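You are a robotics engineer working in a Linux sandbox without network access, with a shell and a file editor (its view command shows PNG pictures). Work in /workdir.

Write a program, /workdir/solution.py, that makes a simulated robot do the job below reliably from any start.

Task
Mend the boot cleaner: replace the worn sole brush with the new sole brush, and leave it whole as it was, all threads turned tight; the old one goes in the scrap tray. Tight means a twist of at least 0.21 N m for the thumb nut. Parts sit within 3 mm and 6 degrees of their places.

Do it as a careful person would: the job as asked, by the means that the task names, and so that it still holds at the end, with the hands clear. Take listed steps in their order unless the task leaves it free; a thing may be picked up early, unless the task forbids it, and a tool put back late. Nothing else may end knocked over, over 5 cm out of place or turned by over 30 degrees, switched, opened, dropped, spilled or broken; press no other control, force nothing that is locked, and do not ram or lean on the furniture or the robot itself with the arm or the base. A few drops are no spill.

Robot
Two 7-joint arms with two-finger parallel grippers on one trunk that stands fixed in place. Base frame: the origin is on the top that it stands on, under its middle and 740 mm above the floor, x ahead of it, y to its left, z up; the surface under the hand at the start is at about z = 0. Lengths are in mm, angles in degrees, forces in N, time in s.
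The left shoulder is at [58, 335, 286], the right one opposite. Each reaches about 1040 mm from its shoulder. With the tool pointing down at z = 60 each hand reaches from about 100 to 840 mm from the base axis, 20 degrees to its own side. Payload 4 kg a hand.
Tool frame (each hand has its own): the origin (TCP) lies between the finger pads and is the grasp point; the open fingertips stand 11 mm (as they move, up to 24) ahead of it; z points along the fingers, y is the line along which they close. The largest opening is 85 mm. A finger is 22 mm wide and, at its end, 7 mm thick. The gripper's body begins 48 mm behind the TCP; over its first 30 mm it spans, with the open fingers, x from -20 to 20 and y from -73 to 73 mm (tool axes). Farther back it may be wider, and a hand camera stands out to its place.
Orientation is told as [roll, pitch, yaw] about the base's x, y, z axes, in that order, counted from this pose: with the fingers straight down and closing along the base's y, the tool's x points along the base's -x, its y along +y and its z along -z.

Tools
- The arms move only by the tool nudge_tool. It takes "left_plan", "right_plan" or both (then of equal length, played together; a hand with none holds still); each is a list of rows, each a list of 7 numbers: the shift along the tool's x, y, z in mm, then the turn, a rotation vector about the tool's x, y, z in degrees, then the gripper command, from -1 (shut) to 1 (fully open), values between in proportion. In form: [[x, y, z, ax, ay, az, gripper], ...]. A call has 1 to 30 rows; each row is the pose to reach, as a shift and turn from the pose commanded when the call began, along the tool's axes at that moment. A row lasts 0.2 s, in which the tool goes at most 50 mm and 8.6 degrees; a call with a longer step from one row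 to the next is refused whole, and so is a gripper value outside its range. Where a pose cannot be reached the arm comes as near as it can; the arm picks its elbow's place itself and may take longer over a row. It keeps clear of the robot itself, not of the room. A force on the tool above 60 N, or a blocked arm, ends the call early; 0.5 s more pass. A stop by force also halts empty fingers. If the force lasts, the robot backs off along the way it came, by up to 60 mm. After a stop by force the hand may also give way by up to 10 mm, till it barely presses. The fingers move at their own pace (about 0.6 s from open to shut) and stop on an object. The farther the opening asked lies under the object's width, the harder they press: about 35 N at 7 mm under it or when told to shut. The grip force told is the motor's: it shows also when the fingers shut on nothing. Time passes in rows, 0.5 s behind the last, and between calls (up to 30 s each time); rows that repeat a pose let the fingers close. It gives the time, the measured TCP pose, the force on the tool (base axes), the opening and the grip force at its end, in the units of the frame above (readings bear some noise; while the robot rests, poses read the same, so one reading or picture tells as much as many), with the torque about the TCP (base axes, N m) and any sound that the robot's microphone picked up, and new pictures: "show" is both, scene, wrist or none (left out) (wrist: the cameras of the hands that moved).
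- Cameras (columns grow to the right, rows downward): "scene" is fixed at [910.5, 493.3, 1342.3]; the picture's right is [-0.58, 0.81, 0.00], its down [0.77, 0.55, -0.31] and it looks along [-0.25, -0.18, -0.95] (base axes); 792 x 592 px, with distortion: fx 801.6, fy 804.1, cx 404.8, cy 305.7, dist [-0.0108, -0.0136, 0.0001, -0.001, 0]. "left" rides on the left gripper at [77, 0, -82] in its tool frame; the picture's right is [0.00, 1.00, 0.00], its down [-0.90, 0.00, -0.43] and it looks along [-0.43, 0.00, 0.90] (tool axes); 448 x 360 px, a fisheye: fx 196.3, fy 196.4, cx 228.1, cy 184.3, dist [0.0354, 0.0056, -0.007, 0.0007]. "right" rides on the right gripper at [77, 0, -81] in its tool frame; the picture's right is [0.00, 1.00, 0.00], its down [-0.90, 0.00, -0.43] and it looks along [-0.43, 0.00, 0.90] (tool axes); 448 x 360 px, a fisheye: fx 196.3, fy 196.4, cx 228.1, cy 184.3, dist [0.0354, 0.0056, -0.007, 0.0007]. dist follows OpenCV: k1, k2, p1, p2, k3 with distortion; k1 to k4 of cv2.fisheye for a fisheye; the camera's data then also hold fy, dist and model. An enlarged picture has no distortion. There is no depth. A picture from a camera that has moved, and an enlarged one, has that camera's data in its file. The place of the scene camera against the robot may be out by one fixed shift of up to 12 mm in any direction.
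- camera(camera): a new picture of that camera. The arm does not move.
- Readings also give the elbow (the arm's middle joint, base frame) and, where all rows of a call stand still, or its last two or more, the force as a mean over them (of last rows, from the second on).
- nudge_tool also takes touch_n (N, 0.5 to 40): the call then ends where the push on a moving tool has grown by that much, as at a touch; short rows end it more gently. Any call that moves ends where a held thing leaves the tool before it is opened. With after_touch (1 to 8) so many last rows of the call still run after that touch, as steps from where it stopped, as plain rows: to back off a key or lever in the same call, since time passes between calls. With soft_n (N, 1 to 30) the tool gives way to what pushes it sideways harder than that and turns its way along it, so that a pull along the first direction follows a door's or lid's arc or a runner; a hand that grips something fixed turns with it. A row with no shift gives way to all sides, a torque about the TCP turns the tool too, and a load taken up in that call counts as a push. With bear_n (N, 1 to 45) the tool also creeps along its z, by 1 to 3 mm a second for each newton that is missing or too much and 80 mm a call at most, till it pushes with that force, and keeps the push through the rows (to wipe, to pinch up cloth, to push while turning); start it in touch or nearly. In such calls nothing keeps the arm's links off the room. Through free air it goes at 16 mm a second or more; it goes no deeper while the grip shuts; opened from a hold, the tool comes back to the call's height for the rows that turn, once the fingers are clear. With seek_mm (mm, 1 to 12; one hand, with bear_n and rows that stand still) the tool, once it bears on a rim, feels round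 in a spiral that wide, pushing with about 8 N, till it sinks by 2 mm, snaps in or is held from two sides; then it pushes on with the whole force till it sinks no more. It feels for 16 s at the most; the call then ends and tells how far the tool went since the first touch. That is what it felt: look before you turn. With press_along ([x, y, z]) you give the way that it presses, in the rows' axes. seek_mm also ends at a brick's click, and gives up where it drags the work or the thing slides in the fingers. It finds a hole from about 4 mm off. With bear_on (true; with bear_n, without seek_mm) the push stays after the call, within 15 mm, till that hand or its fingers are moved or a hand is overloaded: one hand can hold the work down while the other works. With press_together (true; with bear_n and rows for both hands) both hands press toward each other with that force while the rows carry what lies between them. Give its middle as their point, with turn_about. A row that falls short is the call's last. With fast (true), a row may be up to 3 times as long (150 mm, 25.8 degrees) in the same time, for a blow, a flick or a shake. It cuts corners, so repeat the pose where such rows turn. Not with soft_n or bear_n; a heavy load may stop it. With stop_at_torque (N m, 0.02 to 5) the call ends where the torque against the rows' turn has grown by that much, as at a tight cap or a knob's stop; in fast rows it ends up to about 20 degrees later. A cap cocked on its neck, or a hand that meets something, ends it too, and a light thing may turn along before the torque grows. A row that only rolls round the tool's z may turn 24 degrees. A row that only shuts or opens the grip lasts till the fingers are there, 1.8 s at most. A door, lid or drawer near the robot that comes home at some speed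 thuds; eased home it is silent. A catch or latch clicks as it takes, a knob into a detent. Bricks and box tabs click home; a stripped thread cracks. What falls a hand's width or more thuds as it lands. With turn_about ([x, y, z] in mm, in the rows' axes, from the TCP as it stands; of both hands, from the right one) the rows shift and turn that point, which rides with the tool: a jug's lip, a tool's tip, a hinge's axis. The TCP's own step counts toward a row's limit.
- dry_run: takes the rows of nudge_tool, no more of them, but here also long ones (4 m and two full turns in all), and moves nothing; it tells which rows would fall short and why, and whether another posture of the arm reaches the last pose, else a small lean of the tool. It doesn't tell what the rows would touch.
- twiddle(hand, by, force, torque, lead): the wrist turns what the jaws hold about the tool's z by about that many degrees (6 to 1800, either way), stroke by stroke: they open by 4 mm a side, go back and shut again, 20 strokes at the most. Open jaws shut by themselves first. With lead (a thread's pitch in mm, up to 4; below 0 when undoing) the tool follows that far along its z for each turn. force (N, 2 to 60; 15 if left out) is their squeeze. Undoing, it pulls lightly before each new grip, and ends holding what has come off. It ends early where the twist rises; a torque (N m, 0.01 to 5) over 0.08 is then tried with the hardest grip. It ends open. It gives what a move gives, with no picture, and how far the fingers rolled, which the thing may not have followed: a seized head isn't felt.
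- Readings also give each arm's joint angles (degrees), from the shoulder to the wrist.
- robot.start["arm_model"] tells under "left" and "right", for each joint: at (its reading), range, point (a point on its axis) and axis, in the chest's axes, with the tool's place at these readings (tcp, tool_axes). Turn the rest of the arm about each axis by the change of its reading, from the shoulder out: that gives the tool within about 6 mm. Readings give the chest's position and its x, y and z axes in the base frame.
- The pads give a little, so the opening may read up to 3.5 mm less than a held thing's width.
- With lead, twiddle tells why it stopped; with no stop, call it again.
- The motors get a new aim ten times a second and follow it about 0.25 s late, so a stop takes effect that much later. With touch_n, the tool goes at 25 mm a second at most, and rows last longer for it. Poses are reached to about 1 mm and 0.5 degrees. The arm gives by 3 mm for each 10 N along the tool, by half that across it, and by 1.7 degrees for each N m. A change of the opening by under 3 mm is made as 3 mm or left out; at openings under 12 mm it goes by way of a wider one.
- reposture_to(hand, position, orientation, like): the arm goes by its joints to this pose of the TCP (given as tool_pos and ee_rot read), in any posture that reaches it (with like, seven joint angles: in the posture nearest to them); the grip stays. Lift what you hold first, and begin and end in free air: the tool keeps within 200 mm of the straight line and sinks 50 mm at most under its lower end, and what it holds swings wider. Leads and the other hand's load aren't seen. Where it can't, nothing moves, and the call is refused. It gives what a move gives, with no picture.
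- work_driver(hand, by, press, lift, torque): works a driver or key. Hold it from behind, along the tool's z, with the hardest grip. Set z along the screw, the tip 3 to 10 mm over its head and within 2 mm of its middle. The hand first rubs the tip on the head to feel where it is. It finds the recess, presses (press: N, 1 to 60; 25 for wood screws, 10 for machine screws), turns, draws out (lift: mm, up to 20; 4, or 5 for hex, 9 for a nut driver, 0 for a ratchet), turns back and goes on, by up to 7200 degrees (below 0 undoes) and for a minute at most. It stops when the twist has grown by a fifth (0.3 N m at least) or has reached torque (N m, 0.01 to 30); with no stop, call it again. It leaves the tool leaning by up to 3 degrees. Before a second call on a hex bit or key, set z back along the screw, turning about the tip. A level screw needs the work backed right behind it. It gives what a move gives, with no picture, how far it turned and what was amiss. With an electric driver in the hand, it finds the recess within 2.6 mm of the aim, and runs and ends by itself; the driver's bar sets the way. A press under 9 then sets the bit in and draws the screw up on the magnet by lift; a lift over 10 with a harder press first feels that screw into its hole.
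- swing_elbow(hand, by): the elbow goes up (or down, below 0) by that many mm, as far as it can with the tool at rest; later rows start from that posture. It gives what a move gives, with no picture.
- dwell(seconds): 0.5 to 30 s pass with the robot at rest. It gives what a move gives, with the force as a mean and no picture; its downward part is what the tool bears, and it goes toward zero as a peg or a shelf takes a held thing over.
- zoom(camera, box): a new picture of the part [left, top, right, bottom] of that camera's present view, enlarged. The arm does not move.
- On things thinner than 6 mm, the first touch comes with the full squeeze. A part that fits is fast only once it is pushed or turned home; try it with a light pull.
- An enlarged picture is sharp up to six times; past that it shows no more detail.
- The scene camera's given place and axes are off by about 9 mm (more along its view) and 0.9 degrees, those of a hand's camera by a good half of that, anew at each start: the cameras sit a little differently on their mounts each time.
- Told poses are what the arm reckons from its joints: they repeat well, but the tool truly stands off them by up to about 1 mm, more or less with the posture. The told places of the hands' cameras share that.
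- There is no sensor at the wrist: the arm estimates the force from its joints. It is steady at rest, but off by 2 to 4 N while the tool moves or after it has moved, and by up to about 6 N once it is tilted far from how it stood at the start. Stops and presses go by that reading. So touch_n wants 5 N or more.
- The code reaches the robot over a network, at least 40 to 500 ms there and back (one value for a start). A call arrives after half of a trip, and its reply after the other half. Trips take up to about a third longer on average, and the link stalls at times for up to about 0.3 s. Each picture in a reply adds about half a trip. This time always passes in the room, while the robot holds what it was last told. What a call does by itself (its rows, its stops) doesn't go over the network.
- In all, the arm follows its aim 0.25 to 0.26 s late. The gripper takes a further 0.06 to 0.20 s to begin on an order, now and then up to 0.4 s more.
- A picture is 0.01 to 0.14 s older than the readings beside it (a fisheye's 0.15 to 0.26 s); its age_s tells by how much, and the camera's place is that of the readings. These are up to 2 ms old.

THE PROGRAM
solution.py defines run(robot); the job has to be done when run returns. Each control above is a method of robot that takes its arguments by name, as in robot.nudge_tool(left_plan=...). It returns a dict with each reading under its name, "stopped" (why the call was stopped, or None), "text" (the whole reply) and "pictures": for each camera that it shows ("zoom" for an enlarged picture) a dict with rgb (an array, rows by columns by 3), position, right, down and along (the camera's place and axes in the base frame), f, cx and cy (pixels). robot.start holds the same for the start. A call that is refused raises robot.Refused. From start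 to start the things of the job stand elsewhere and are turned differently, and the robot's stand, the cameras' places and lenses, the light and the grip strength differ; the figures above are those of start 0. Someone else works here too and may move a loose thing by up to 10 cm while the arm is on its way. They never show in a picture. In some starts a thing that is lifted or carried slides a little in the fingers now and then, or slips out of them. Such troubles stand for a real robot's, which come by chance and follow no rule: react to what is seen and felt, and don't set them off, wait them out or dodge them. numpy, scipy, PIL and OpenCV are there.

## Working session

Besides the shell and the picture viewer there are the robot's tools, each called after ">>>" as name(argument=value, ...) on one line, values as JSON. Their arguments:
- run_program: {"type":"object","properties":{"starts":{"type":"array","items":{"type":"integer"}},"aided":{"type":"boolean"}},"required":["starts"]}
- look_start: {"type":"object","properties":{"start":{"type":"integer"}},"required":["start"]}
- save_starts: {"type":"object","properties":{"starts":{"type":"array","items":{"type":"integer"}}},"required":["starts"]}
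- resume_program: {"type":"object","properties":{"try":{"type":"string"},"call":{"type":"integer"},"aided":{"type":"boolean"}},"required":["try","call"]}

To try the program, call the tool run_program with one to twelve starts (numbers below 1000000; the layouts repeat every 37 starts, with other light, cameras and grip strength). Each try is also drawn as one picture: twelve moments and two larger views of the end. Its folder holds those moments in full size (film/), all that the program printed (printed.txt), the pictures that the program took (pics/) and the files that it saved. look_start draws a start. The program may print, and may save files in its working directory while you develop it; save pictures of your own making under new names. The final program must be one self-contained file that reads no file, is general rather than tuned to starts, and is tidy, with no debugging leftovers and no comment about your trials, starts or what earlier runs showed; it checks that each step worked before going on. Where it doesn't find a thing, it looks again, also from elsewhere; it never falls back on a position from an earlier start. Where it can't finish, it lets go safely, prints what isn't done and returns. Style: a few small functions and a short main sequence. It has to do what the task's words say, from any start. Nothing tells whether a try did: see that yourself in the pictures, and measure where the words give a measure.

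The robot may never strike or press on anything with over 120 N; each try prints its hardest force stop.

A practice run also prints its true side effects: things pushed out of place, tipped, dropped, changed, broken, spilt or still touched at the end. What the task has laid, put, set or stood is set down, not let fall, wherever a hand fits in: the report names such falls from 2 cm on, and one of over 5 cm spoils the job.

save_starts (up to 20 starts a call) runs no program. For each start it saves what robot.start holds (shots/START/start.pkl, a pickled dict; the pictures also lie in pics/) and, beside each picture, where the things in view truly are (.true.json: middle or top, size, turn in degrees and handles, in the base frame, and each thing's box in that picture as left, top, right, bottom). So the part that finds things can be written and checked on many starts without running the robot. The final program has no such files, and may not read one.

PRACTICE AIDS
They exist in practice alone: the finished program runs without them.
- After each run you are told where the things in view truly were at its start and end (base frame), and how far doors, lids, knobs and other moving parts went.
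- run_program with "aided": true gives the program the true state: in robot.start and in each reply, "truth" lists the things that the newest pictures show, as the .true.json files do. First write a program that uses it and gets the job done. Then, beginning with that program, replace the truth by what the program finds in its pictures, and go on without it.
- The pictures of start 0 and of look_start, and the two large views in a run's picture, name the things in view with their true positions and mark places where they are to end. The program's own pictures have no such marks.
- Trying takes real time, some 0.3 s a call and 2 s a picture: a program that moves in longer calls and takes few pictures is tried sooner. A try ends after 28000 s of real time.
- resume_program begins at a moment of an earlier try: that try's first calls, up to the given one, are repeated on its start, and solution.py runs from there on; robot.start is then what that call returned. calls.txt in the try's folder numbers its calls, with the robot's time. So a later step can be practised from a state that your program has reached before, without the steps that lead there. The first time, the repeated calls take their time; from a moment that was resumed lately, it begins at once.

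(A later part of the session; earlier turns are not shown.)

```bash
cd /workdir; cat src/f_job.py
```

```text
# ---------------------------------------------------------------- the job

GOOD_MATCH, SEATED, ATTEMPTS = 0.45, 2.0, 10
STROKE, STROKE_ROWS, TIGHT = 252.0, 18, 0.4


class Job:
    """What is known of the table and the things on it, and the steps of the work."""

    def __init__(self, robot):
        self.robot, self.table = robot, Table()
        self.arms, self.arm = [Arm(robot, side) for side in FEET], None
        self.base, self.tray = Thing("base", BASE), Thing("scrap tray", TRAY)
        self.new = Thing("new sole brush", NEW_BRUSH, self.base, pose(z=14))
        self.worn = Thing("worn sole brush", WORN_BRUSH, self.base, pose(z=14), True)
        self.frame = Thing("keeper frame", FRAME, self.base, pose(z=30), True)
        ends = [pose(POST_X, yaw=180), pose(-POST_X)]
        self.sides = [Thing("side brush", SIDE_BRUSH, self.base, raised(end, 34), True) for end in ends]
        self.nuts = [Thing("thumb nut", NUT, self.base, raised(end, THREAD_END), True) for end in ends]
        self.things = [self.base, self.tray, self.new, self.worn, self.frame, *self.sides, *self.nuts]

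    def solids(self, *but):
        """The room taken by the trunk and by the things that are not in a hand."""
        but += tuple(arm.load for arm in self.arms)
        return TRUNK + [solid for thing in self.things if thing not in but for solid in thing.solids]

    # ------------------------------------------------------------ moving about

    def use(self, arm):
        """Makes this the working arm and parks the other."""
        for other in self.arms:
            if other is not arm and not other.parked:
                self.arm = other
                other.follow([at_height(other.aim, max(other.aim[2, 3], min(TALL + 50, other.ceiling(other.aim))))])
                other.park(True)
        self.arm = arm
        arm.park(False)
        if np.abs(arm.read("joint angles")[2:5:2]).max() > 80 and not arm.load:
            with suppress(Setback):
                self.travel(arm.from_polar(480, 0, 420, 0))
            arm.unwind()

    def travel(self, goal):
        """Takes the hand to the goal, or as low over it as is safe, clear of all that is known."""
        arm = self.arm
        heights = self.table.heights(self.solids())
        bodies = [(hand_blocks(arm.opening) + [CAMERA], pose())]
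        bodies += [(arm.load.shape.blocks, arm.hold)] if arm.load else []
        path = arm.arc(goal)
        safe = [T[2, 3] + 15 - min(headroom(heights, underside(blocks, T @ at)) for blocks, at in bodies) for T in path]
        path = [at_height(T, min(max(T[2, 3], *safe), arm.ceiling(T))) for T in path]
        end = at_height(path[-1], min(max(goal[2, 3], safe[-1]), path[-1][2, 3]))
        arm.follow(path[:1] + path + path[-1:] + [end] * 3, pace=30 if arm.load else 45)
        arm.raise_elbow()

    # ------------------------------------------------------------ looking

    def view(self, thing, hand=None):
        """An enlarged view of the thing, from the hand pose if one is given."""
        if hand is not None:
            self.travel(self.arm.within_reach(hand))
        return self.arm.view(apply(thing.pose, thing.shape.corners))

    def spot_in(self, views, thing):
        """Seeks the thing all over the table; tells whether it showed."""
        places = grid(span(450, slack_for(thing.shape)), span(680, slack_for(thing.shape)))
        places = places[relief(self.solids(thing))[cell_of(places + [530, 0])] == 0]
        T, score = max((search(view, thing.shape, pose(530), places) for view in views), key=lambda match: match[1])
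        thing.pose = T if score > (0.25 if thing is self.base else 0.55) else None
        return thing.pose is not None

    def lookouts(self):
        """Arms and hand poses from which the whole table shows."""
        return [(arm, arm.from_polar(480, np.sign(arm.foot[1]) * min(azimuth, 10), 420, -2 * azimuth))
                for arm in self.arms for azimuth in (-40, 0, 40)]

    def find(self, views, thing):
        """Seeks the thing in the views, then from the lookouts."""
        lookouts = self.lookouts()
        while not self.spot_in(views, thing):
            if not lookouts:
                raise Unfinished(f"the {thing.name} is not to be seen")
            arm, lookout = lookouts.pop(0)
            self.use(arm)
            self.travel(lookout)
            views = [arm.view(), View(self.robot.camera(camera="scene")["pictures"]["scene"])]

    def survey(self):
        """Finds the things, charts the table and reserves a spot for each part that will come off."""
        first = [View(picture) for picture in self.robot.start["pictures"].values()]
        self.find(first, self.base)
        arm, views = self.nearest_arm(self.base.pose), []
        self.use(arm)
        for roll in np.sign(arm.polar(arm.aim)[3] or 1) * np.array([115, 0, -115]):
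            self.travel(arm.within_reach(arm.rolled(at_height(self.base.pose, 400), roll)))
            views.append(arm.view())
        self.base.pose = search(views[1], BASE, self.base.pose, square(60, 14))[0]
        self.table.chart(views, self.solids())
        self.calibrate()
        for view in views:
            view.pose = view.told @ arm.mount
        for thing in (self.tray, self.new):
            if not self.spot_in(views, thing):
                self.find(first, thing)
        self.table.chart(views, self.solids())
        for part in (self.frame, *self.sides, *self.nuts):
            part.spot = self.free_spot(part, [[self.plan(part, None, [arm])[:2]] for arm in self.arms])

    def calibrate(self):
        """Learns how the working hand's camera sits from views of the base."""
        arm, views = self.arm, []
        turn = np.sign(arm.polar(arm.aim)[3] or 1)
        for roll, x, y, z in ((115, 40, 0, 380), (115, 0, -50, 220), (0, 0, 50, 220), (-115, 70, 0, 220)):
            views.append(self.view(self.base, arm.rolled(at_height(self.base.pose, z), turn * roll) @ pose(x, y)))
        arm.mount, self.base.pose, error = calibrate(views, self.base.pose, self.solids(self.base))
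        if error > 1:
            raise Unfinished("the views of the cleaner do not agree")
        arm.calibrated = True

    def take_up(self, arm):
        """Makes this the working arm, with its camera calibrated."""
        self.use(arm)
        if not arm.calibrated:
            self.calibrate()

    def fit(self, views, thing, freedom=FLAT):
        """Refines the thing's pose if it shows close to where it is expected; tells whether it does."""
        T, _ = best_match(views[0], thing.shape, thing.pose, square(8, 1.5), thing.shape.yaws(4, 2), 2)
        T, share = refine(views, thing.shape, T, freedom, self.solids(thing))
        if share > GOOD_MATCH:
            thing.pose = T
        return share > GOOD_MATCH

    def locate(self, thing, hand):
        """Measures the thing from the hand pose; seeks it farther off if it has moved."""
        for reach, roll in ((0, 0), (130, 0), (130, 90), (220, -90), (300, 0)):
            if reach:
                before = thing.pose
                lookout = self.arm.rolled(raised(before, 140 + reach), roll) @ pose(60)
                self.travel(self.arm.within_reach(lookout))
                places = square(reach, slack_for(thing.shape))
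                others = [other for other in self.things if other is thing or other.seated and thing is self.base]
                places = places[relief(self.solids(*others))[cell_of(places + before[:2, 3])] < before[2, 3] + 5]
                T = search(self.arm.view(), thing.shape, before, places)[0]
                thing.pose = min((T @ turn for turn in thing.shape.turns), key=lambda T: norm(step_between(before, T)[3:]))
                hand = pose(*(thing.pose - before)[:3, 3]) @ hand
            if self.fit([self.view(thing, hand)], thing):
                return
            if reach:
                thing.pose = before
        thing.astray = True
        raise Setback(f"the {thing.name} is not where it was")

    def measure_hold(self):
        """Measures how the load sits in the fingers, where it may slide or pivot; tells whether it showed there."""
        arm, part = self.arm, self.arm.load
        if part is self.worn:
            return True
        shape, others, view = part.shape, self.solids(), self.view(part)
        slides = grid(span(8, 1), span(9, 1.5) - 5) @ arm.aim[:3, [0, 2]].T
        pivots = [inv(arm.hold) @ pose(pitch=pitch) @ arm.hold for pitch in span(10, 2)]
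        guesses = [(part.pose, LEVEL), (best_match(view, shape, levelled(part.pose), slides, [pose()], 1)[0], LEVEL),
                   (best_match(view, shape, part.pose, slides, pivots, 1)[0], HELD)]
        needed = GOOD_MATCH
        for guess, freedom in guesses:
            T, share = refine([view], shape, guess, freedom, others)
            if share > needed:
                arm.hold, needed = inv(arm.aim) @ T, share + 0.1
        return needed > GOOD_MATCH

    def sits(self, part):
        """Tells whether the part shows in its seat, looking from a second side if need be."""
        arm, first = self.arm, self.arm.polar(self.arm.aim)[3]
        over = at_height(self.base.pose @ part.seat, max(part.seat[2, 3] + 110, 180))
        for roll in (first, first - np.copysign(70, first)):
            self.locate(self.base, arm.rolled(over, roll))
            seat = self.base.pose @ part.seat
            T, share = refine([arm.view(apply(seat, part.shape.corners))], part.shape, seat, FLAT, self.solids(part))
            if share > GOOD_MATCH - 0.1 and apart(T, seat) < 4:
                return True
        return False

    def track_down(self, part):
        """Seeks a small part that has fallen, by its colour, and works out how it lies."""
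        known = self.solids(part, self.base, self.frame)
        floor = np.minimum(relief(self.base.solids + self.frame.solids), self.frame.seat[2, 3] + 4)
        unsearched = self.table.bare.copy()
        lookouts = [(self.arm, self.arm.rolled(at_height(part.pose, 340), roll)) for roll in (0, 110, -110)]
        for arm, lookout in lookouts + self.lookouts():
            self.use(arm)
            self.travel(arm.within_reach(lookout))
            yellow = stain(arm.view(), RASTER, known)[1] & unsearched
            yellow = ndimage.gaussian_filter(np.float32(yellow), part.shape.length / 3 / CELL)
            if yellow.max() < 0.35:
                continue
            cell = np.unravel_index(yellow.argmax(), CELLS)
            place, views = RASTER[cell] + [0, 0, floor[cell]], []
            self.take_up(self.nearest_arm(pose(*place)))
            for roll in (-110, 0, 110):
                self.travel(self.arm.within_reach(self.arm.rolled(raised(pose(*place), 140), roll) @ pose(-40)))
                views.append(self.arm.view(place + 1.3 * part.shape.length * grid([-1, 1], [-1, 1], [0, 1])))
            T, overlap = resting_pose(views, part.shape, place, known)
            if overlap > 0.6:
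                part.pose = T
                return
            unsearched &= norm(RASTER - place, axis=2) > 50
        raise Unfinished(f"the {part.name} is not to be found")

    # ------------------------------------------------------------ planning

    def nearest_arm(self, T):
        return min(self.arms, key=lambda arm: abs(arm.polar(T)[0] - 470) + 100 * (arm is not self.arm))

    def cost(self, arm, part, T, grip, heights):
        """How awkward it is to hold the part at T by this grip; infinite where the arm cannot."""
        squeeze = max(0, -headroom(heights, underside(hand_blocks(part.shape.width + 12) + [CAMERA], T @ grip)))
        return 10 * squeeze + arm.strain(T @ grip, rise=self.clear_height(part, T))

    def plan(self, part, goal=None, arms=None):
        """The best arm, grip and turn of the goal for taking the part there; no arm if none reaches both."""
        heights = self.table.heights(self.solids(*(t for t in self.things if t is part or t is self.tray or t.seated)), 0)
        best, least = (None, None, None), np.inf
        for arm in arms or self.arms:
            for grip in part.shape.grips:
                start = self.cost(arm, part, levelled(part.pose), grip, heights)
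                start += 60 * (arm is not self.arm) + norm(grip[:2, 3]) + 25 * (part.shape is SIDE_BRUSH) * (grip[0, 0] < 0)
                for turn in part.shape.turns if start < least else []:
                    total = start + (0 if goal is None else self.cost(arm, part, goal @ turn, grip, heights))
                    if total < least:
                        best, least = (arm, grip, turn), total
        return best

    def free_spot(self, part, teams):
        """A roomy place near the cleaner where all of one team, each an arm with its grip, can stand the part."""
        solids = self.solids(part)
        for other in self.things:
            for T in (other.spot, None if other.seated else other.pose):
                if T is not None and other is not part and other.shape.width:
                    solids += [(T, box) for box in other.shape.blocks + [block(40, other.shape.width + 70, 0, 1)]]
        room, heights = self.table.room(solids), self.table.heights(solids)
        places = RASTER[self.table.firm & (room > 20)][::2]
        merit = (0.4 if part.shape in RESTS else 0.1) * np.minimum(self.table.inland[cell_of(places)], 150)
        merit -= 0.06 * norm(places - self.base.pose[:3, 3], axis=1)
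        hand, best, most = hand_blocks(part.shape.width + 24) + [CAMERA], None, -np.inf
        for turn, team in product([pose(yaw=yaw) for yaw in range(0, 360, 15)], teams):
            if any(arm is None for arm, _ in team):
                continue
            margin = room[cell_of(places[:, None] + underside(part.shape.blocks, turn))].min(1)
            score = merit + np.where(margin > 8, np.minimum(margin, 45), -np.inf)
            for arm, grip in team:
                score -= 0.2 * arm.strain(turn @ grip, places[:, :2]) + 15 * (arm is not self.arm)
                good = np.flatnonzero(score > most)
                score[good[headroom(heights, places[good, None] + underside(hand, turn @ grip, 25)) < -1]] = -np.inf
            if score.max(initial=most) > most:
                best, most = pose(*places[score.argmax()]) @ turn, score.max()
        if best is None:
            raise Unfinished(f"there is no room to put the {part.name} down")
        return best

    # ------------------------------------------------------------ handling

    def clear_height(self, part, T):
        """How far a part at T has to rise to be free of the posts or the tray's rim."""
        if apart(T, self.base.pose) < POST_X + 20:
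            return POST_TOP + 12 - T[2, 3]
        return 40 if apart(T, self.tray.pose) < 60 else 15

    def grasp(self, part, hand):
        """Feels its way down to the hand pose and shuts the fingers on the part."""
        arm, width = self.arm, part.shape.width
        arm.opening = min(width + 24, 85)
        self.travel(raised(hand, 10))
        if arm.feel(hand):
            raise Setback(f"the fingers met something on their way to the {part.name}")
        arm.set_opening(width - 12)
        if not -5 < arm.read("opening") - width < (12 if part.astray or tilt_of(hand) > 5 else 4):
            raise Setback(f"the fingers missed the {part.name}")
        arm.load, arm.hold = part, inv(hand) @ part.pose

    def pick(self, part, grip):
        """Measures the part, grips it and lifts it clear."""
        arm, seated = self.arm, part.seated
        arm.opening = min(part.shape.width + 24, 85)
        self.locate(self.base if seated else part, raised(part.pose @ grip, 130 if part.shape.length > 100 else 70))
        hand, rise = levelled(part.pose) @ grip, self.clear_height(part, part.pose)
        self.grasp(part, hand)
        if not seated and not self.measure_hold():
            arm.load = None
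            raise Setback(f"the {part.name} is not held as planned")
        if arm.feel(raised(hand, 8), 7, pace=2) or arm.feel(raised(hand, rise), 12):
            arm.feel(hand, 12)
            arm.load, part.pose, part.seated = None, hand @ inv(grip), seated
            raise Setback(f"the {part.name} does not come free")

    def lower(self, hand, fitted):
        """Feels its way down to the hand pose, seeking the way in for a fitted part; gives the height that is left."""
        arm, floor = self.arm, hand[2, 3]
        for tries_left in (4, 3, 2, 1, 0) if fitted else (0,):
            if not (arm.aim[2, 3] > floor + 7 and arm.feel(at_height(arm.aim, floor + 7))):
                arm.feel(at_height(arm.aim, floor - 10), pace=1.5)
            gap = arm.pose[2, 3] - floor
            if gap < SEATED or not tries_left:
                return gap
            if arm.load.shape is SIDE_BRUSH and gap < 10:
                over_post = pose(*(arm.aim @ arm.hold - hand @ arm.hold)[:2, 3]) @ hand
                sways = [raised(over_post, z) @ pose(y=2 * (-1) ** i) for i, z in enumerate(np.arange(gap + 1.5, 0, -0.4))]
                arm.follow(sways + [over_post], pace=1.5)
            else:
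                arm.seek()

    def place(self, part, support, seat):
        """Lowers the load to its seat on the support (or on the table) and lets go once it rests there."""
        arm, fitted = self.arm, support is self.base
        goal = (support.pose if support else pose()) @ seat
        rise = self.clear_height(part, goal)
        self.travel(raised(levelled(goal @ inv(arm.hold)), rise if support else 30))
        if not self.measure_hold() and fitted:
            raise Setback(f"the {part.name} sits awry in the fingers")
        hand = goal @ inv(arm.hold)
        arm.follow([raised(hand, max(rise, arm.aim[2, 3] - hand[2, 3]))] * 2)
        gap = self.lower(hand, fitted)
        if not -6 < gap < (SEATED if fitted else 15 if support else 8):
            if not support:
                self.table.bare &= relief([(goal, box) for box in part.shape.blocks]) == 0
            arm.rise(max(rise - gap, 20))
            raise Setback(f"the {part.name} did not come down on its place")
        arm.let_go(part.shape)
        part.pose, part.seated = goal, fitted

    def shift(self, part, start, end):
        """Grips the part with the hand at start and lowers it from over end till it touches the table."""
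        self.grasp(part, start)
        self.travel(end)
        self.arm.feel(at_height(self.arm.aim, 0), pace=1.5)
        self.arm.let_go(part.shape)

    def fetch(self, part, heading, leans=()):
        """Brings a part to a roomy spot, with a leaning hand if it lies far off, and gives the grips
        there that lean by the given angles along the part's heading."""
        arm, middle = self.arm, pose(*apply(part.pose, part.shape.core), heading)
        radius, azimuth = arm.polar(middle)[:2]
        stretch = np.degrees(np.arcsin(np.clip((radius - FARTHEST + 12) / (WRIST + PAD), 0, 0.7)))
        middle = min((middle @ pose(yaw=yaw) for yaw in (0, 180)), key=lambda T: abs(arm.polar(T)[3]))
        hands = [leaning(part, middle, azimuth, -stretch)] + [leaning(part, middle, heading, lean) for lean in leans]
        if np.isinf(arm.strain(hands[0])):
            raise Unfinished(f"the {part.name} is out of reach")
        foot = at_height(middle, lowest(part.shape.blocks, part.pose))
        grips = [inv(foot) @ hand for hand in hands]
        spot = self.free_spot(part, [[(arm, grip) for grip in grips]])
        self.shift(part, hands[0], spot @ grips[0])
        return [spot @ grip for grip in grips[1:]]

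    def recover(self, part):
        """Finds a part that has gone astray; if it has toppled, turns it toward upright by up to a quarter turn."""
        fall, seat = levelled(part.pose), self.base.pose @ part.seat
        if part.shape not in RESTS:
            part.pose = at_height(fall, seat[2, 3] if apart(fall, seat) < 40 else 0)
        elif apart(fall, seat) < 10 and self.sits(part):
            part.seated = True
        else:
            self.track_down(part)
        tilt = tilt_of(part.pose)
        part.astray = tilt > 5
        if tilt > 30:
            lean = min(tilt, 90) / 2
            self.shift(part, *self.fetch(part, bearing(part.pose[:2, 2]), (lean, -lean)))
        elif part.astray:
            self.fetch(part, yaw_of(part.pose))

    def persist(self, work, part):
        """Does a piece of work on the part, again after each setback."""
        for _ in range(ATTEMPTS):
            try:
                if not part.astray:
                    return work(part)
                self.recover(part)
            except Setback as setback:
                print(f"{setback}; trying again")
                with suppress(Setback):
                    if not self.arm.load:
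                        self.arm.let_go(part.shape)
        raise Unfinished(f"the {part.name} could not be brought to its place")

    def move(self, part, support, seat):
        """Takes the part to its seat on the support (or on the table), by way of the table if no arm reaches both."""
        self.put_aside()
        goal = (support.pose if support else pose()) @ seat
        if self.plan(part)[0] is None and not part.seated:
            self.take_up(self.nearest_arm(part.pose))
            self.locate(part, self.arm.rolled(raised(part.pose, 100), 0))
            self.fetch(part, yaw_of(part.pose))
            part.pose = at_height(levelled(part.pose), 0)
        if self.plan(part, goal)[0] is None:
            self.hand_over(part, goal)
        arm, grip, turn = self.plan(part, goal)
        if arm is None:
            raise Unfinished(f"the {part.name} is out of reach")
        self.take_up(arm)
        if support:
            self.locate(support, at_height(goal @ turn @ grip, 180))
        self.pick(part, grip)
        self.place(part, support, seat @ turn)

    def put_aside(self):
        """Stands on the table whatever the hand still holds."""
        if self.arm and (part := self.arm.load):
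            self.place(part, None, self.free_spot(part, [[(self.arm, levelled(inv(self.arm.hold)))]]))

    def hand_over(self, part, goal):
        """Stands the part where the arm that reaches the goal can take it."""
        giver = self.plan(part)
        start, part.pose = (part.pose, part.seated), goal
        taker = self.plan(part)
        part.pose, part.seated = start
        if giver[0] is None or taker[0] is None:
            raise Unfinished(f"the {part.name} is out of reach")
        self.move(part, None, self.free_spot(part, [[giver[:2], (taker[0], giver[1])]]))

    def lay_down(self, part):
        """Stands the part on its spot, or on a new one if that has turned out to be taken."""
        if self.arm.load:
            self.put_aside()
        else:
            self.move(part, None, part.spot)

    def discard(self, part):
        self.move(part, self.tray, pose(z=4))
        self.locate(self.tray, raised(self.arm.aim, 120))
        if apart(part.pose, self.tray.pose) > 25:
            part.pose = at_height(part.pose, 0)
            raise Setback(f"the {part.name} is not in the scrap tray")

    def put_in(self, part):
        self.move(part, self.base, part.seat)
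        if not self.sits(part):
            raise Setback(f"the {part.name} does not show in its seat")

    def withdraw(self):
        """Sets down what the hand still holds and takes the hand clear."""
        arm = self.arm
        if arm and arm.load:
            part = arm.load
            try:
                self.put_aside()
            except Unfinished:
                arm.load = None
                arm.feel(at_height(arm.aim, 0))
                arm.let_go(part.shape)
        if arm:
            arm.rise(max(250 - arm.aim[2, 3], 0))

    # ------------------------------------------------------------ the nuts

    def reach_nut(self, nut, roll):
        """Puts open fingers round the nut on its post, with the wrist rolled for a stroke."""
        arm = self.plan(nut)[0]
        if arm is None:
            raise Unfinished("a thumb nut is out of reach")
        self.take_up(arm)
        arm.opening = NUT.width + 14
        self.locate(self.base, arm.rolled(raised(nut.pose, 100), 0))
        hand = arm.rolled(nut.pose @ NUT.grips[0], roll)
        self.travel(raised(hand, 10))
        if arm.feel(hand):
            raise Setback("the fingers met something on their way to the thumb nut")

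    def stroke(self, nut, turn, press=0.0):
        """Turns the nut by turn degrees, following its thread, and rolls the open hand back; tells whether it bound."""
        arm, start, rise = self.arm, self.arm.aim, LEAD * turn / 360
        share = np.linspace(0, 1, STROKE_ROWS + 1)
        rows = [(np.array([0, 0, rise * s - press * (s > 0), 0, 0, turn * s]), NUT.width - 12) for s in share]
        bound = arm.play(rows, **({"stop_at_torque": 0.6} if turn < 0 else {}))
        if abs(arm.read("opening") - NUT.width) > 4:
            raise Setback("the thumb nut is not between the fingers")
        if bound:
            arm.set_opening(NUT.width + 14)
            return True
        arm.play([(np.array([0, 0, press * (s > 0), 0, 0, -turn * s]), NUT.width + 14) for s in share])
        arm.aim, nut.seat = raised(start, rise), raised(nut.seat, rise)
        return False

    def take_off(self, nut):
        """Undoes the nut and lays it on its spot."""
        if nut.seated:
            self.reach_nut(nut, -STROKE / 2)
            while nut.seat[2, 3] < THREAD_START + 0.5:
                self.stroke(nut, STROKE)
            nut.seat = at_height(nut.seat, THREAD_START)
            self.arm.let_go(NUT)
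        self.lay_down(nut)

    def put_on(self, nut):
        """Sets the nut on its post and turns it tight."""
        if not nut.seated:
            self.put_in(nut)
        self.reach_nut(nut, STROKE / 2)
        while nut.seat[2, 3] > THREAD_END + 2 and not self.stroke(nut, -STROKE, press=1.0):
            pass
        arm, stops = self.arm, 0
        for _ in range(8):
            arm.reply = self.robot.twiddle(hand=arm.side, by=540, torque=TIGHT, lead=LEAD)
            arm.aim, why = arm.pose, arm.reply["stopped"] or ""
            stops = stops + 1 if "rose to the torque" in why or "too hard" in why else 0
            if stops >= 2 and arm.aim[2, 3] < THREAD_END + NUT.grips[0][2, 3] + 3:
                return arm.let_go(NUT)
        raise Setback("the thumb nut did not come tight")


def run(robot):
    job = Job(robot)
    steps = [*((job.take_off, nut) for nut in job.nuts),
             *((job.lay_down, part) for part in (*job.sides, job.frame)),
             (job.discard, job.worn),
             *((job.put_in, part) for part in (job.new, job.frame, *job.sides[::-1])),
             *((job.put_on, nut) for nut in job.nuts[::-1])]
    try:
        job.survey()
        while steps:
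            job.persist(*steps[0])
            steps.pop(0)
        print("The boot cleaner is mended.")
    except (Unfinished, robot.Refused) as reason:
        left = ", ".join(f"{work.__name__.replace('_', ' ')} the {part.name}" for work, part in steps)
        print(f"Stopped: {reason}. Not done: {left}.")
    try:
        job.withdraw()
    except (Unfinished, robot.Refused) as reason:
        print(f"The hand may not be clear: {reason}.")
```

```bash
cd /workdir; cat src/a_geometry.py src/b_shapes.py src/d_table.py
```

```text
"""Mends the boot cleaner: takes it apart, swaps the sole brush and builds it up again.

Poses are 4x4 matrices in the base frame, in mm. A hand's pose has its origin at the TCP, z up
the wrist, y along the fingers' travel and the camera on its -x side. A part's pose has its
origin in the middle of its underside.
"""
from contextlib import suppress
from functools import partial
from itertools import product

import cv2
import numpy as np
from numpy.linalg import inv, norm
from scipy import ndimage
from scipy.optimize import least_squares, minimize
from scipy.spatial.transform import Rotation


class Unfinished(Exception):
    """The job cannot go on."""


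class Setback(Unfinished):
    """A step failed in a way that another attempt may mend."""


# ---------------------------------------------------------------- poses

def pose(x=0.0, y=0.0, z=0.0, yaw=0.0, pitch=0.0, roll=0.0):
    T = np.eye(4)
    T[:3, :3] = Rotation.from_euler("xyz", [roll, pitch, yaw], degrees=True).as_matrix()
    T[:3, 3] = x, y, z
    return T


def step(d):
    """The pose of a shift and a rotation vector in degrees."""
    T = pose(*d[:3])
    T[:3, :3] = Rotation.from_rotvec(d[3:], degrees=True).as_matrix()
    return T


def step_between(A, B):
    D = inv(A) @ B
    return np.r_[D[:3, 3], Rotation.from_matrix(D[:3, :3]).as_rotvec(degrees=True)]


def apply(T, points):
    return np.asarray(points, float) @ T[:3, :3].T + T[:3, 3]


def wrap(angle):
    return (angle + 180) % 360 - 180


def bearing(v):
    return np.degrees(np.arctan2(v[1], v[0]))


def yaw_of(T):
    return bearing(T[:2, 0])


def tilt_of(T):
    return np.degrees(np.arccos(np.clip(T[2, 2], -1, 1)))


def raised(T, dz):
    return pose(z=dz) @ T


def at_height(T, z):
    return raised(T, z - T[2, 3])


def levelled(T):
    return pose(*T[:3, 3], yaw_of(T))


def apart(A, B):
    return norm(A[:2, 3] - B[:2, 3])


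def grid(*axes):
    return np.stack(np.meshgrid(*axes, indexing="ij"), -1).reshape(-1, len(axes))


def span(reach, pitch):
    return np.arange(-int(reach / pitch), int(reach / pitch) + 1) * pitch


def square(reach, pitch):
    return grid(span(reach, pitch), span(reach, pitch))


# ---------------------------------------------------------------- the parts' shapes

class Outline:
    """The rim of an upright prism with round corners, as points with outward normals.

    cue names the colour in which the inside stands out from what lies round it.
    """

    def __init__(self, length, width, radius, bottom, top, cue, x=0.0, count=80):
        t = (np.arange(count) + 0.5) / count
        a, b, arc = length / 2 - radius, width / 2 - radius, np.pi / 2 * radius
        ends = np.cumsum([0] + [2 * b, arc, 2 * a, arc] * 2)
        knots = np.repeat([[a, -b], [a, b], [-a, b], [-a, -b], [a, -b]], 2, axis=0)[1:]
        angle = np.interp(t * ends[-1], ends, np.repeat(np.arange(5), 2)[:-1] * np.pi / 2)
        self.normals = np.c_[np.cos(angle), np.sin(angle), 0 * t]
        core = [np.interp(t * ends[-1], ends, knots[:, k]) for k in (0, 1)]
        self.points = np.c_[core[0] + x, core[1], 0 * t + top] + radius * self.normals
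        self.drop, self.cue = top - bottom, cue

    def silhouette(self, eye):
        """The rim seen from eye (part frame): the bottom one where the side shows."""
        facing = ((eye[..., None, :] - self.points) * self.normals).sum(-1) > 0
        return self.points - facing[..., None] * [0, 0, self.drop]


def block(length, width, bottom, top, x=0.0, y=0.0):
    return np.array([[x - length / 2, y - width / 2, bottom], [x + length / 2, y + width / 2, top]])


def disc(radius, bottom, top):
    return np.concatenate([apply(pose(yaw=yaw), grid([radius], [0], [bottom, top])) for yaw in range(0, 360, 20)])


def underside(blocks, T, pitch=15):
    """Points spread over the faces that look down when the blocks stand at T."""
    points = []
    for box in blocks:
        lattice = grid(*(np.linspace(a, b, 2 + int((b - a) / pitch)) for a, b in box.T))
        below = lattice - T[2, :3]
        points.append(lattice[((below < box[0] - 0.2) | (below > box[1] + 0.2)).any(1)])
    return apply(T, np.concatenate(points))


def lowest(blocks, T):
    return min(apply(T, grid(*box.T))[:, 2].min() for box in blocks)


def hand_blocks(opening):
    """The room that a hand takes: fingers, links, body, camera and wrist."""
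    tip = np.interp(opening, [30, 50, 72, 85], [24, 21, 16, 11])
    jaws = [part for side in (1, -1) for part in (
        block(22, 10, -tip, 40, y=side * (opening / 2 + 5)),
        block(38, 28, 30 - tip, 80, y=side * (opening / 2 + 14)))]
    return jaws + [block(70, 80, 60, 150), block(130, 110, 150, 300)]


CAMERA, PAD = block(40, 50, 68, 110, x=-77), 14.0


class Shape:
    """What a thing looks like (outlines), the room it takes (blocks) and how it is gripped."""

    def __init__(self, outlines, blocks, symmetry=180, width=0.0, grip_height=0.0, grip_shifts=(0,)):
        self.outlines, self.blocks, self.width = outlines, blocks, width
        self.turns = [pose(yaw=yaw) for yaw in range(0, 360, symmetry)]
        self.symmetry, self.round = symmetry, symmetry < 90
        self.grips = [pose(yaw=yaw) @ pose(x, 0, grip_height)
                      for x in grip_shifts for yaw in range(0, 360, min(symmetry, 180))]
        bounds = np.array([np.min(blocks, axis=(0, 1)), np.max(blocks, axis=(0, 1))])
        self.length, self.corners = np.ptp(bounds[:, 0]), grid(*bounds.T)
        self.core = np.array([bounds[:, 0].mean(), 0, grip_height - PAD])

    def yaws(self, reach, pitch):
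        return [pose(yaw=yaw) for yaw in span(0 if self.round else reach, pitch)]


POST_X, POST_TOP, THREAD_START, THREAD_END, LEAD = 100.0, 123.0, 117.0, 109.0, 1.25
BASE = Shape([Outline(270, 140, 20, 1, 10.8, "green", count=160)],
             [block(262, 132, 0, 14), block(8, 8, 14, POST_TOP, POST_X), block(8, 8, 14, POST_TOP, -POST_X)])
TRAY = Shape([Outline(220, 110, 10, 0, 30, "red")], [block(214, 104, 0, 30)])
NEW_BRUSH, WORN_BRUSH = (
    Shape([Outline(170.2, 50.2, 0.5, 0, 15.6, cue, count=320)], [block(170, 50, 0, 16), block(130, 46, 16, 41)],
          width=50, grip_height=25, grip_shifts=(15, 26)) for cue in ("warm", "any"))
FRAME = Shape([Outline(244.3, 72.3, 0.5, 4, 4, "any", count=160), Outline(142, 44.6, 0.5, 3, 4, "any"),
               Outline(9, 9, 4.5, 4, 4, "any", POST_X, 20), Outline(9, 9, 4.5, 4, 4, "any", -POST_X, 20)],
              [block(244, 72, 0, 4), block(122, 6, 4, 24, y=34), block(122, 6, 4, 24, y=-34)],
              width=72, grip_height=25, grip_shifts=(0, 25))
SIDE_BRUSH = Shape([Outline(29.5, 49.4, 1, 1, 75, "warm"), Outline(9.8, 9.8, 4.9, 75, 75, "dark", count=24)],
                   [block(30, 50, 0, 75), block(25, 46, 32, 72, x=27.5)], 360, width=50, grip_height=66)
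NUT = Shape([Outline(28.7, 28.7, 14.35, 5.7, 16, "warm", count=60),
             Outline(9.5, 9.5, 4.75, 16.3, 16.3, "dark", count=24)],
            [block(26, 26, 5.7, 16), block(14, 14, 0, 5.7)], 30, width=30, grip_height=27)

# The small parts' convex pieces, and the ways in which they may come to rest: their axis' tilt and the turn about it.
PIECES = {NUT: [disc(14.7, 5.7, 16), disc(7, 0, 5.7)],
          SIDE_BRUSH: [grid(*block(30, 50, 0, 75).T), grid(*block(24, 42, 37, 72, x=27).T)]}
RESTS = {NUT: [(0, 0), (90, 0), (179, 0)],
         SIDE_BRUSH: [(0, 0), (56, 0), (90, 0), (90, 90), (90, 180), (90, 270), (179, 180)]}


class Thing:
    """A thing on the table or, while it is seated, on the cleaner's base."""

    def __init__(self, name, shape, base=None, seat=None, seated=False):
        self.name, self.shape, self.base, self.seat, self.seated = name, shape, base, seat, seated
        self.loose_pose, self.spot, self.astray = None, None, False

    @property
    def pose(self):
        return self.base.pose @ self.seat if self.seated and self.base.pose is not None else self.loose_pose

    @pose.setter
    def pose(self, T):
        self.loose_pose, self.seated = T, False

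    @property
    def solids(self):
        return [] if self.pose is None else [(self.pose, box) for box in self.shape.blocks]


def leaning(part, middle, toward, lean):
    """A hand with its pads round the level pose middle, leaning toward a bearing, its tips above the part's foot."""
    hand = pose(*middle[:3, 3], toward, lean) @ pose(z=PAD, yaw=yaw_of(middle) - toward)
    tips = lowest(hand_blocks(part.shape.width) + hand_blocks(part.shape.width + 24), hand)
    return raised(hand, max(0, lowest(part.shape.blocks, part.pose) + 2 - tips))

# ---------------------------------------------------------------- the table

CELL, TALL = 5.0, 290.0
CORNER, CELLS = np.array([-400.0, -850.0]), (320, 340)
RASTER = (CELL * grid(*map(np.arange, CELLS), [0]) + [*CORNER, 0]).reshape(*CELLS, 3)
FEET = {"left": np.array([60.0, 330.0]), "right": np.array([60.0, -330.0])}
MAST = np.array([-55.0, 0.0])
TRUNK = [(pose(*foot), block(96, 96, 0, 340)) for foot in FEET.values()] + [
    (pose(), block(130, 96, 0, 110, x=-17)), (pose(*MAST), block(44, 44, 0, 900))]


def cell_of(points):
    cells = np.clip(np.round((points[..., :2] - CORNER) / CELL).astype(int), 0, np.subtract(CELLS, 1))
    return cells[..., 0], cells[..., 1]


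def relief(solids):
    """The height of the solids over each cell."""
    heights = np.zeros(CELLS, np.float32)
    for corners in sorted((apply(T, grid(*box.T)) for T, box in solids), key=lambda corners: corners[:, 2].max()):
        cv2.fillConvexPoly(heights, cv2.convexHull(np.int32(cell_of(corners)[::-1]).T.copy()), corners[:, 2].max())
    return heights


def between_edges(steps, occupied):
    """Which lines of cells may be table and which surely are, given the long straight steps along them."""
    lines, used, edges = np.arange(len(steps)), np.flatnonzero(occupied), np.flatnonzero(steps > 300 / CELL)
    ends = np.array([edges[edges < used[0]].max(initial=0), edges[edges > used[-1]].min(initial=len(steps))])
    sure = np.where(np.abs(ends - used[[0, -1]]) < 200 / CELL, ends, used[[0, -1]])
    return [(lines > first) & (lines < last) for first, last in (ends, sure)]


class Table:
    """Where the top is bare of unknown things, where one stands (tall), where it is surely there (firm),
    and how far each cell lies from its edges (inland)."""

    def __init__(self):
        self.bare = self.firm = self.inland = np.zeros(CELLS, bool)
        self.tall = ~self.bare

    def chart(self, views, solids):
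        occupied = relief(solids) > 0
        nearby = ndimage.binary_dilation(occupied, iterations=12) & ~ndimage.binary_dilation(occupied, iterations=4)
        bare, foreign, steps = np.zeros(CELLS), np.zeros(CELLS), [0, 0]
        for view in views:
            colours = view.sample(view.project(RASTER))
            colours[hidden(view.pose[:3, 3], RASTER, solids + view.solids)] = np.nan
            change = cv2.blur(np.nan_to_num(colours - np.nanmedian(colours[nearby], axis=0), nan=9), (3, 3))
            light = change.mean(2)
            seen, tint = light < 0.8, norm(change - light[..., None], axis=2)
            like = (tint < 0.04) & (np.abs(light) < 0.5)
            bare, foreign = bare + like, foreign + (seen & ~like)
            for axis in (0, 1):
                ahead, behind = np.roll(change, 2, axis), np.roll(change, -2, axis)
                jump = norm(ahead - behind, axis=2) + 3 * (ahead - behind).std(axis=2)
                edge = (jump > 0.15) & (jump < 3) & (np.roll(like, 3, axis) | np.roll(like, -3, axis))
                runs = ndimage.binary_opening(edge, np.ones((1, 20) if axis == 0 else (20, 1)))
                steps[axis] = np.maximum(steps[axis], runs.sum(1 - axis))
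        core = ndimage.binary_erosion(occupied, iterations=3)
        maybe, sure = map(np.outer, *(between_edges(steps[axis], core.any(1 - axis)) for axis in (0, 1)))
        self.bare = maybe & ndimage.binary_opening((bare > foreign) | occupied, iterations=3)
        self.inland = CELL * ndimage.distance_transform_edt(np.pad(maybe, 1))[1:-1, 1:-1]
        self.firm = ndimage.binary_erosion(sure, iterations=6)
        self.tall = maybe & ndimage.binary_opening((bare <= foreign) & (foreign > 0), iterations=5)

    def heights(self, solids, margin=10):
        size = 1 + 2 * round(margin / CELL)
        return cv2.dilate(np.maximum(relief(solids), np.float32(TALL) * self.tall), np.ones((size, size), np.uint8))

    def room(self, solids):
        """How far each cell lies from the next one that is not bare."""
        return CELL * ndimage.distance_transform_edt(self.bare & (relief(solids) == 0))


def headroom(heights, points):
    return (points[..., 2] - heights[cell_of(points)]).min(-1)
```

```bash
cd /workdir; cat src/c_vision.py; cat dev/x_drop.py; cat dev/build.py; cat dev/ed.py; ls runs | tail -30
```

```text
# ---------------------------------------------------------------- vision

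CUES = {"green": [-0.5, 1, -0.5], "warm": [0.5, 0, -0.5], "red": [0.5, -0.5, 0], "dark": [-0.17] * 3,
        "yellow": [0, 0.5, -0.5]}
FULL_CONTRAST = 0.12


class View:
    """A picture and the pose of its camera, corrected by the error of the camera's mount."""

    def __init__(self, picture, mount=np.eye(4)):
        self.lens = picture
        self.told = pose(*picture["position"])
        axes = np.c_[picture["right"], picture["down"], picture["along"]]
        self.told[:3, :3] = Rotation.from_matrix(axes).as_matrix()
        self.pose, self.solids = self.told @ mount, []
        self.colours = np.log(cv2.GaussianBlur(picture["rgb"].astype(np.float32), (0, 0), 0.7) + 25)

    def project(self, points):
        x, y, z = np.moveaxis(apply(inv(self.pose), points), -1, 0)
        model, k = self.lens.get("model"), self.lens.get("dist")
        if model == "fisheye":
            r = np.hypot(x, y) + 1e-9
            t = np.arctan2(r, z)
            scale = np.where(t < 1.1, t * np.polyval([*k[::-1], 1], t * t), 9) / r
        else:
            scale = 1 / np.maximum(z, 1e-3)
            if model == "radial":
                scale = scale * np.polyval([k[1], k[0], 1], np.minimum((x * x + y * y) * scale ** 2, 2))
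        f, fy = self.lens["f"], self.lens.get("fy", self.lens["f"])
        return np.stack([self.lens["cx"] + f * x * scale, self.lens["cy"] + fy * y * scale], -1)

    def sample(self, pixels):
        """Log colours at pixels; NaN outside the picture."""
        flat = np.clip(pixels, -9, 9999).astype(np.float32).reshape(-1, pixels.shape[-2], 2)
        parts = [cv2.remap(self.colours, flat[i:i + 30000], None, cv2.INTER_LINEAR, borderValue=(np.nan,) * 3)
                 for i in range(0, len(flat), 30000)]
        return np.concatenate(parts).reshape(*pixels.shape[:-1], 3)


def contrast(inside, outside, cue):
    change = np.nan_to_num(inside - outside)
    if cue == "any":
        return 0.5 * norm(change, axis=-1)
    return change @ np.float32(CUES[cue])


def hidden(eye, points, solids):
    """Which points lie behind one of the solids, each a (pose, block) pair."""
    behind = np.zeros(points.shape[:-1], bool)
    for T, box in solids:
        start, ray = apply(inv(T), eye), (points - eye) @ T[:3, :3]
        cuts = [(corner - start) / np.where(np.abs(ray) < 1e-9, 1e-9, ray) for corner in box]
        enter, leave = np.minimum(*cuts).max(-1), np.maximum(*cuts).min(-1)
        behind |= (enter < leave) & (leave > 0) & ((1 - enter) * norm(ray, axis=-1) > 3)
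    return behind


def best_match(view, shape, guess, shifts, turns, slack):
    """Tries the shape at shifts (base frame) and turns (own frame) of guess; gives the best pose and its score."""
    best, best_score = guess, -1.0
    outlines = [o for o in shape.outlines if np.ptp(o.points[:, 0]) > 3 * slack]
    shifts = np.pad(shifts, [(0, 0), (0, 3 - shifts.shape[1])])
    for turn in turns:
        T = guess @ turn
        eyes = apply(inv(T), view.pose[:3, 3] - shifts)
        scores = []
        for outline in outlines:
            some = slice(None, None, 2 if slack < 2.5 else 4)
            rim = apply(T, outline.silhouette(eyes)[:, some]) + shifts[:, None]
            out = slack * outline.normals[some] @ T[:3, :3].T
            gain = contrast(view.sample(view.project(rim - out)), view.sample(view.project(rim + out)), outline.cue)
            scores.append(np.tanh(gain / FULL_CONTRAST))
        score = np.concatenate(scores, axis=1).mean(1)
        if score.max() > best_score:
            best, best_score = pose(*shifts[score.argmax()]) @ T, score.max()
    return best, best_score


def search(view, shape, guess, shifts):
    """The best match of the shape, turned in any way, at shifts of guess that lie about a slack apart."""
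    slack = slack_for(shape)
    T, _ = best_match(view, shape, guess, shifts, shape.yaws(shape.symmetry / 2, 12), 0.7 * slack)
    return best_match(view, shape, T, square(1.5 * slack, slack / 4), shape.yaws(10, 2.5), slack / 4)


def slack_for(shape):
    return np.clip(shape.length / 8, 5, 14)


def find_edges(view, shape, T, reach, solids):
    """Seeks the picture's edge within reach mm of each visible point of the shape's outlines.

    Gives the points (part frame), their edges' pixels and normals, the mm per pixel there and
    how many points were in sight.
    """
    eye, found, in_sight = view.pose[:3, 3], [], 0
    solids = solids + view.solids + [(T, box) for box in shape.blocks]
    for outline in shape.outlines:
        local = outline.silhouette(apply(inv(T), eye))
        rim, out = apply(T, local), outline.normals @ T[:3, :3].T
        pixel = view.project(rim)
        along = view.project(rim + 0.1 * np.cross(out, T[:3, 2])) - pixel
        along /= norm(along, axis=1, keepdims=True) + 1e-12
        across = along[:, ::-1] * [1, -1]
        across *= np.sign(((view.project(rim + 0.1 * out) - pixel) * across).sum(1))[:, None]
        grain = ((rim - eye) @ view.pose[:3, 2]) / view.lens["f"]
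        half = max(2.5, reach / max(np.median(grain), 0.05))
        offsets = span(half + 1.5, 0.5)
        lines = pixel[:, None] + offsets[:, None] * across[:, None]
        profile = np.mean([view.sample(lines + k * along[:, None]) for k in (-1.5, 0, 1.5)], axis=0)
        gain = contrast(profile[:, :-4], profile[:, 4:], outline.cue)
        offsets = offsets[2:-2]
        peaks = (gain[:, 1:-1] >= gain[:, :-2]) & (gain[:, 1:-1] > gain[:, 2:])
        i = 1 + (peaks * gain[:, 1:-1] * np.exp(-0.5 * (offsets[1:-1] / half) ** 2)).argmax(1)
        a, b, c = (gain[np.arange(len(i)), i + k] for k in (-1, 0, 1))
        offset = offsets[i] + 0.25 * (c - a) / np.maximum(2 * b - a - c, 1e-6)
        seen = np.isfinite(profile).all((1, 2)) & ~hidden(eye, rim, solids)
        good = seen & (b > FULL_CONTRAST / 4) & (b >= a) & (b >= c)
        in_sight += seen.sum()
        found.append(np.c_[local, pixel + offset[:, None] * across, across, grain][good])
    return np.concatenate(found), in_sight


def misfit(view, T, edges):
    """How many pixels each edge lies off the outline."""
    return ((view.project(apply(T, edges[:, :3])) - edges[:, 3:5]) * edges[:, 5:7]).sum(1)


FLAT = np.array([30, 30, 0, 0, 0, 20])
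LEVEL = np.array([30, 30, 10, 0, 0, 20])
HELD = np.array([30, 30, 10, 0, 10, 20])
FREE = np.array([30, 30, 10, 10, 10, 20])


def refine(views, shape, T, freedom, solids, reaches=(3, 1.5, 0.8)):
    """Fits the outlines to the views' edges; gives the pose and the share of them that match."""
    freedom = freedom * [1, 1, 1, 1, 1, not shape.round]
    for reach in reaches:
        edges, in_sight = zip(*(find_edges(view, shape, T, reach, solids) for view in views))
        if sum(map(len, edges)) < 15:
            return T, 0.0

        def errors(d):
            return np.concatenate([misfit(v, T @ step(d * freedom), e) for v, e in zip(views, edges)] + [d])
        fit = least_squares(errors, np.zeros(6), loss="cauchy", f_scale=max(0.7, reach), max_nfev=25)
        T = T @ step(fit.x * freedom)
    grain = np.concatenate(edges)[:, 7]
    close = np.abs(fit.fun[:-6]) < np.maximum(1.0, 0.6 / grain)
    return T, close.sum() / max(sum(in_sight), 40)


def calibrate(views, T, solids):
    """Fits the mount's error and the base's pose to views of the base from several hand poses."""
    mount, spread = inv(views[0].told) @ views[0].pose, np.array([5, 5, 5, 1, 1, 1])

    def place(x):
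        for view in views:
            view.pose = view.told @ mount @ step(x[:6] * spread)
        return T @ step(x[6:] * FLAT)
    own = [refine([v], BASE, best_match(v, BASE, T, square(24, 3), BASE.yaws(4, 2), 3)[0], FREE, solids)[0]
           for v in views]
    edges = [find_edges(view, BASE, fitted, 1, solids)[0] for view, fitted in zip(views, own)]

    def errors(x):
        base = place(x)
        return np.concatenate([misfit(v, base, e) * e[:, 7] for v, e in zip(views, edges)] + [x])
    x = least_squares(errors, np.zeros(12), loss="soft_l1", f_scale=0.5).x
    return mount @ step(x[:6] * spread), place(x), np.median(np.abs(errors(x)))



def stain(view, points, solids):
    """Which of a raster of points are in sight, and which of these show the yellow of wood or brass."""
    yellow = view.sample(view.project(points)) @ CUES["yellow"]
    seen = np.isfinite(yellow) & ~hidden(view.pose[:3, 3], points, solids + view.solids)
    return seen, seen & (yellow > np.percentile(np.r_[yellow[seen], 0], 25) + 0.09)


def climb(score, place, start):
    """The best of the poses place(x) near x = start, and its score."""
    options = {"initial_simplex": start + 10 * np.eye(len(start) + 1, len(start)), "xatol": 0.5, "fatol": 0.005}
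    fit = minimize(lambda x: -score(place(x)), start, method="Nelder-Mead", options=options)
    return place(fit.x), -fit.fun


def resting_pose(views, shape, place, solids):
    """The way of resting near the place whose silhouette best covers the yellow in the views, and its overlap."""
    grain, middle = shape.length / 36, pose(*shape.corners.mean(0))
    side = span(2.4 * shape.length, grain)
    points = (grid(side, side, [0]) + place).reshape(len(side), -1, 3)
    seen, yellow = map(np.array, zip(*(stain(view, points, solids) for view in views)))

    def lay(tilt, spin, x):
        T = pose(*place[:2] + x[:2], 0, 2 * x[2], tilt) @ pose(yaw=spin) @ inv(middle)
        return raised(T, place[2] - apply(T, np.concatenate(PIECES[shape]))[:, 2].min())

    def overlap(T):
        cover = np.zeros(seen.shape, np.uint8)
        for (view, layer), piece in product(zip(views, cover), PIECES[shape]):
            eye, rays = view.pose[:3, 3] - place, apply(T, piece) - view.pose[:3, 3]
            cells = ((eye - rays * eye[2] / rays[:, 2:])[:, 1::-1] - side[0]) / grain
            cv2.fillConvexPoly(layer, cv2.convexHull(np.int32(16 * cells).copy()), 1, shift=4)
        return np.count_nonzero(cover & yellow) / max(np.count_nonzero(cover & seen | yellow), 1)
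    starts = product(RESTS[shape], grid([0], [0], range(0, 180, 20)))
    flat = max((climb(overlap, partial(lay, *rest), start) for rest, start in starts), key=lambda fit: fit[1])
    propped = climb(overlap, lambda d: flat[0] @ middle @ step(d) @ inv(middle), np.zeros(6))
    return propped if propped[1] > flat[1] + 0.03 else flat
_rng=np.random.default_rng(_STOP); _left={NUT:3,SIDE_BRUSH:4}; _place=Job.place; ATTEMPTS=16
def _drop(s,part,support,seat):
    arm=s.arm
    if _left.get(part.shape) and not support and s.new.pose[0,3]<850:
        _left[part.shape]-=1
        s.travel(raised(levelled(seat@inv(arm.hold)),70 if part.shape is NUT else 45))
        arm.follow([arm.aim@pose(pitch=_rng.uniform(-25,60 if part.shape is NUT else 35),roll=_rng.uniform(-25,25))])
        print('DROP',part.name); arm.set_opening(85); arm.load=None; part.astray=True
        raise Setback('test drop')
    _place(s,part,support,seat)
Job.place=_drop
_run0=run
def run(robot):
    if [x for x in robot.start['truth'] if x['name']=='new sole brush' and x['centre'][0]>850]: return _run0(robot)
    job=Job(robot); job.survey()
    for w,p in ((job.take_off,job.nuts[0]),(job.lay_down,job.sides[0])):
        try: job.persist(w,p)
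        except (Unfinished,robot.Refused) as e: print('FAILED',e); p.pose=pose(-300,-800)
    job.withdraw()
"""build.py [final] [stop=N] [at=N] [tape files...] [extra=file]"""
import sys,glob
src=''.join(open(f).read().rstrip('\n')+'\n\n' for f in sorted(glob.glob('/workdir/src/[a-z]_*.py'))).rstrip('\n')+'\n'
def dev(args=[]):
    o=dict(a.split('=') for a in args if '=' in a)
    return src+f"\n_STOP={o.get('stop',99999)};_AT={o.get('at',0)};_TAPES={['/workdir/runs/'+a+'/tape.pkl' for a in args if '=' not in a]}\n"+(open(o['extra']).read() if 'extra' in o else '')+open('/workdir/dev/hook.py').read()
if __name__=='__main__':
    open('/workdir/solution.py','w').write(src if 'final' in sys.argv else dev(sys.argv[1:]))
def sub(f,a,b):
    s=open('/workdir/src/'+f).read(); assert s.count(a)==1,(f,a,s.count(a)); open('/workdir/src/'+f,'w').write(s.replace(a,b))
def swap(f,start,end,new):
    s=open('/workdir/src/'+f).read(); assert s.count(start)==1,(f,start); i=s.index(start); j=s.index(end,i) if end else len(s)
    open('/workdir/src/'+f,'w').write(s[:i]+new+s[j:])
014_start0
015_start0
015_start18
015_start2
016_start1
016_start37
016_start8
016_start9
017_start10
017_start17
017_start59
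017_start7
017_start8
017_start9
018_start13
018_start16
018_start4
018_start7
018_start8
018_start9
019_start16
020_start13
021_start16
022_start16
023_start14
023_start16
023_start9
024_start14
024_start16
024_start9
```

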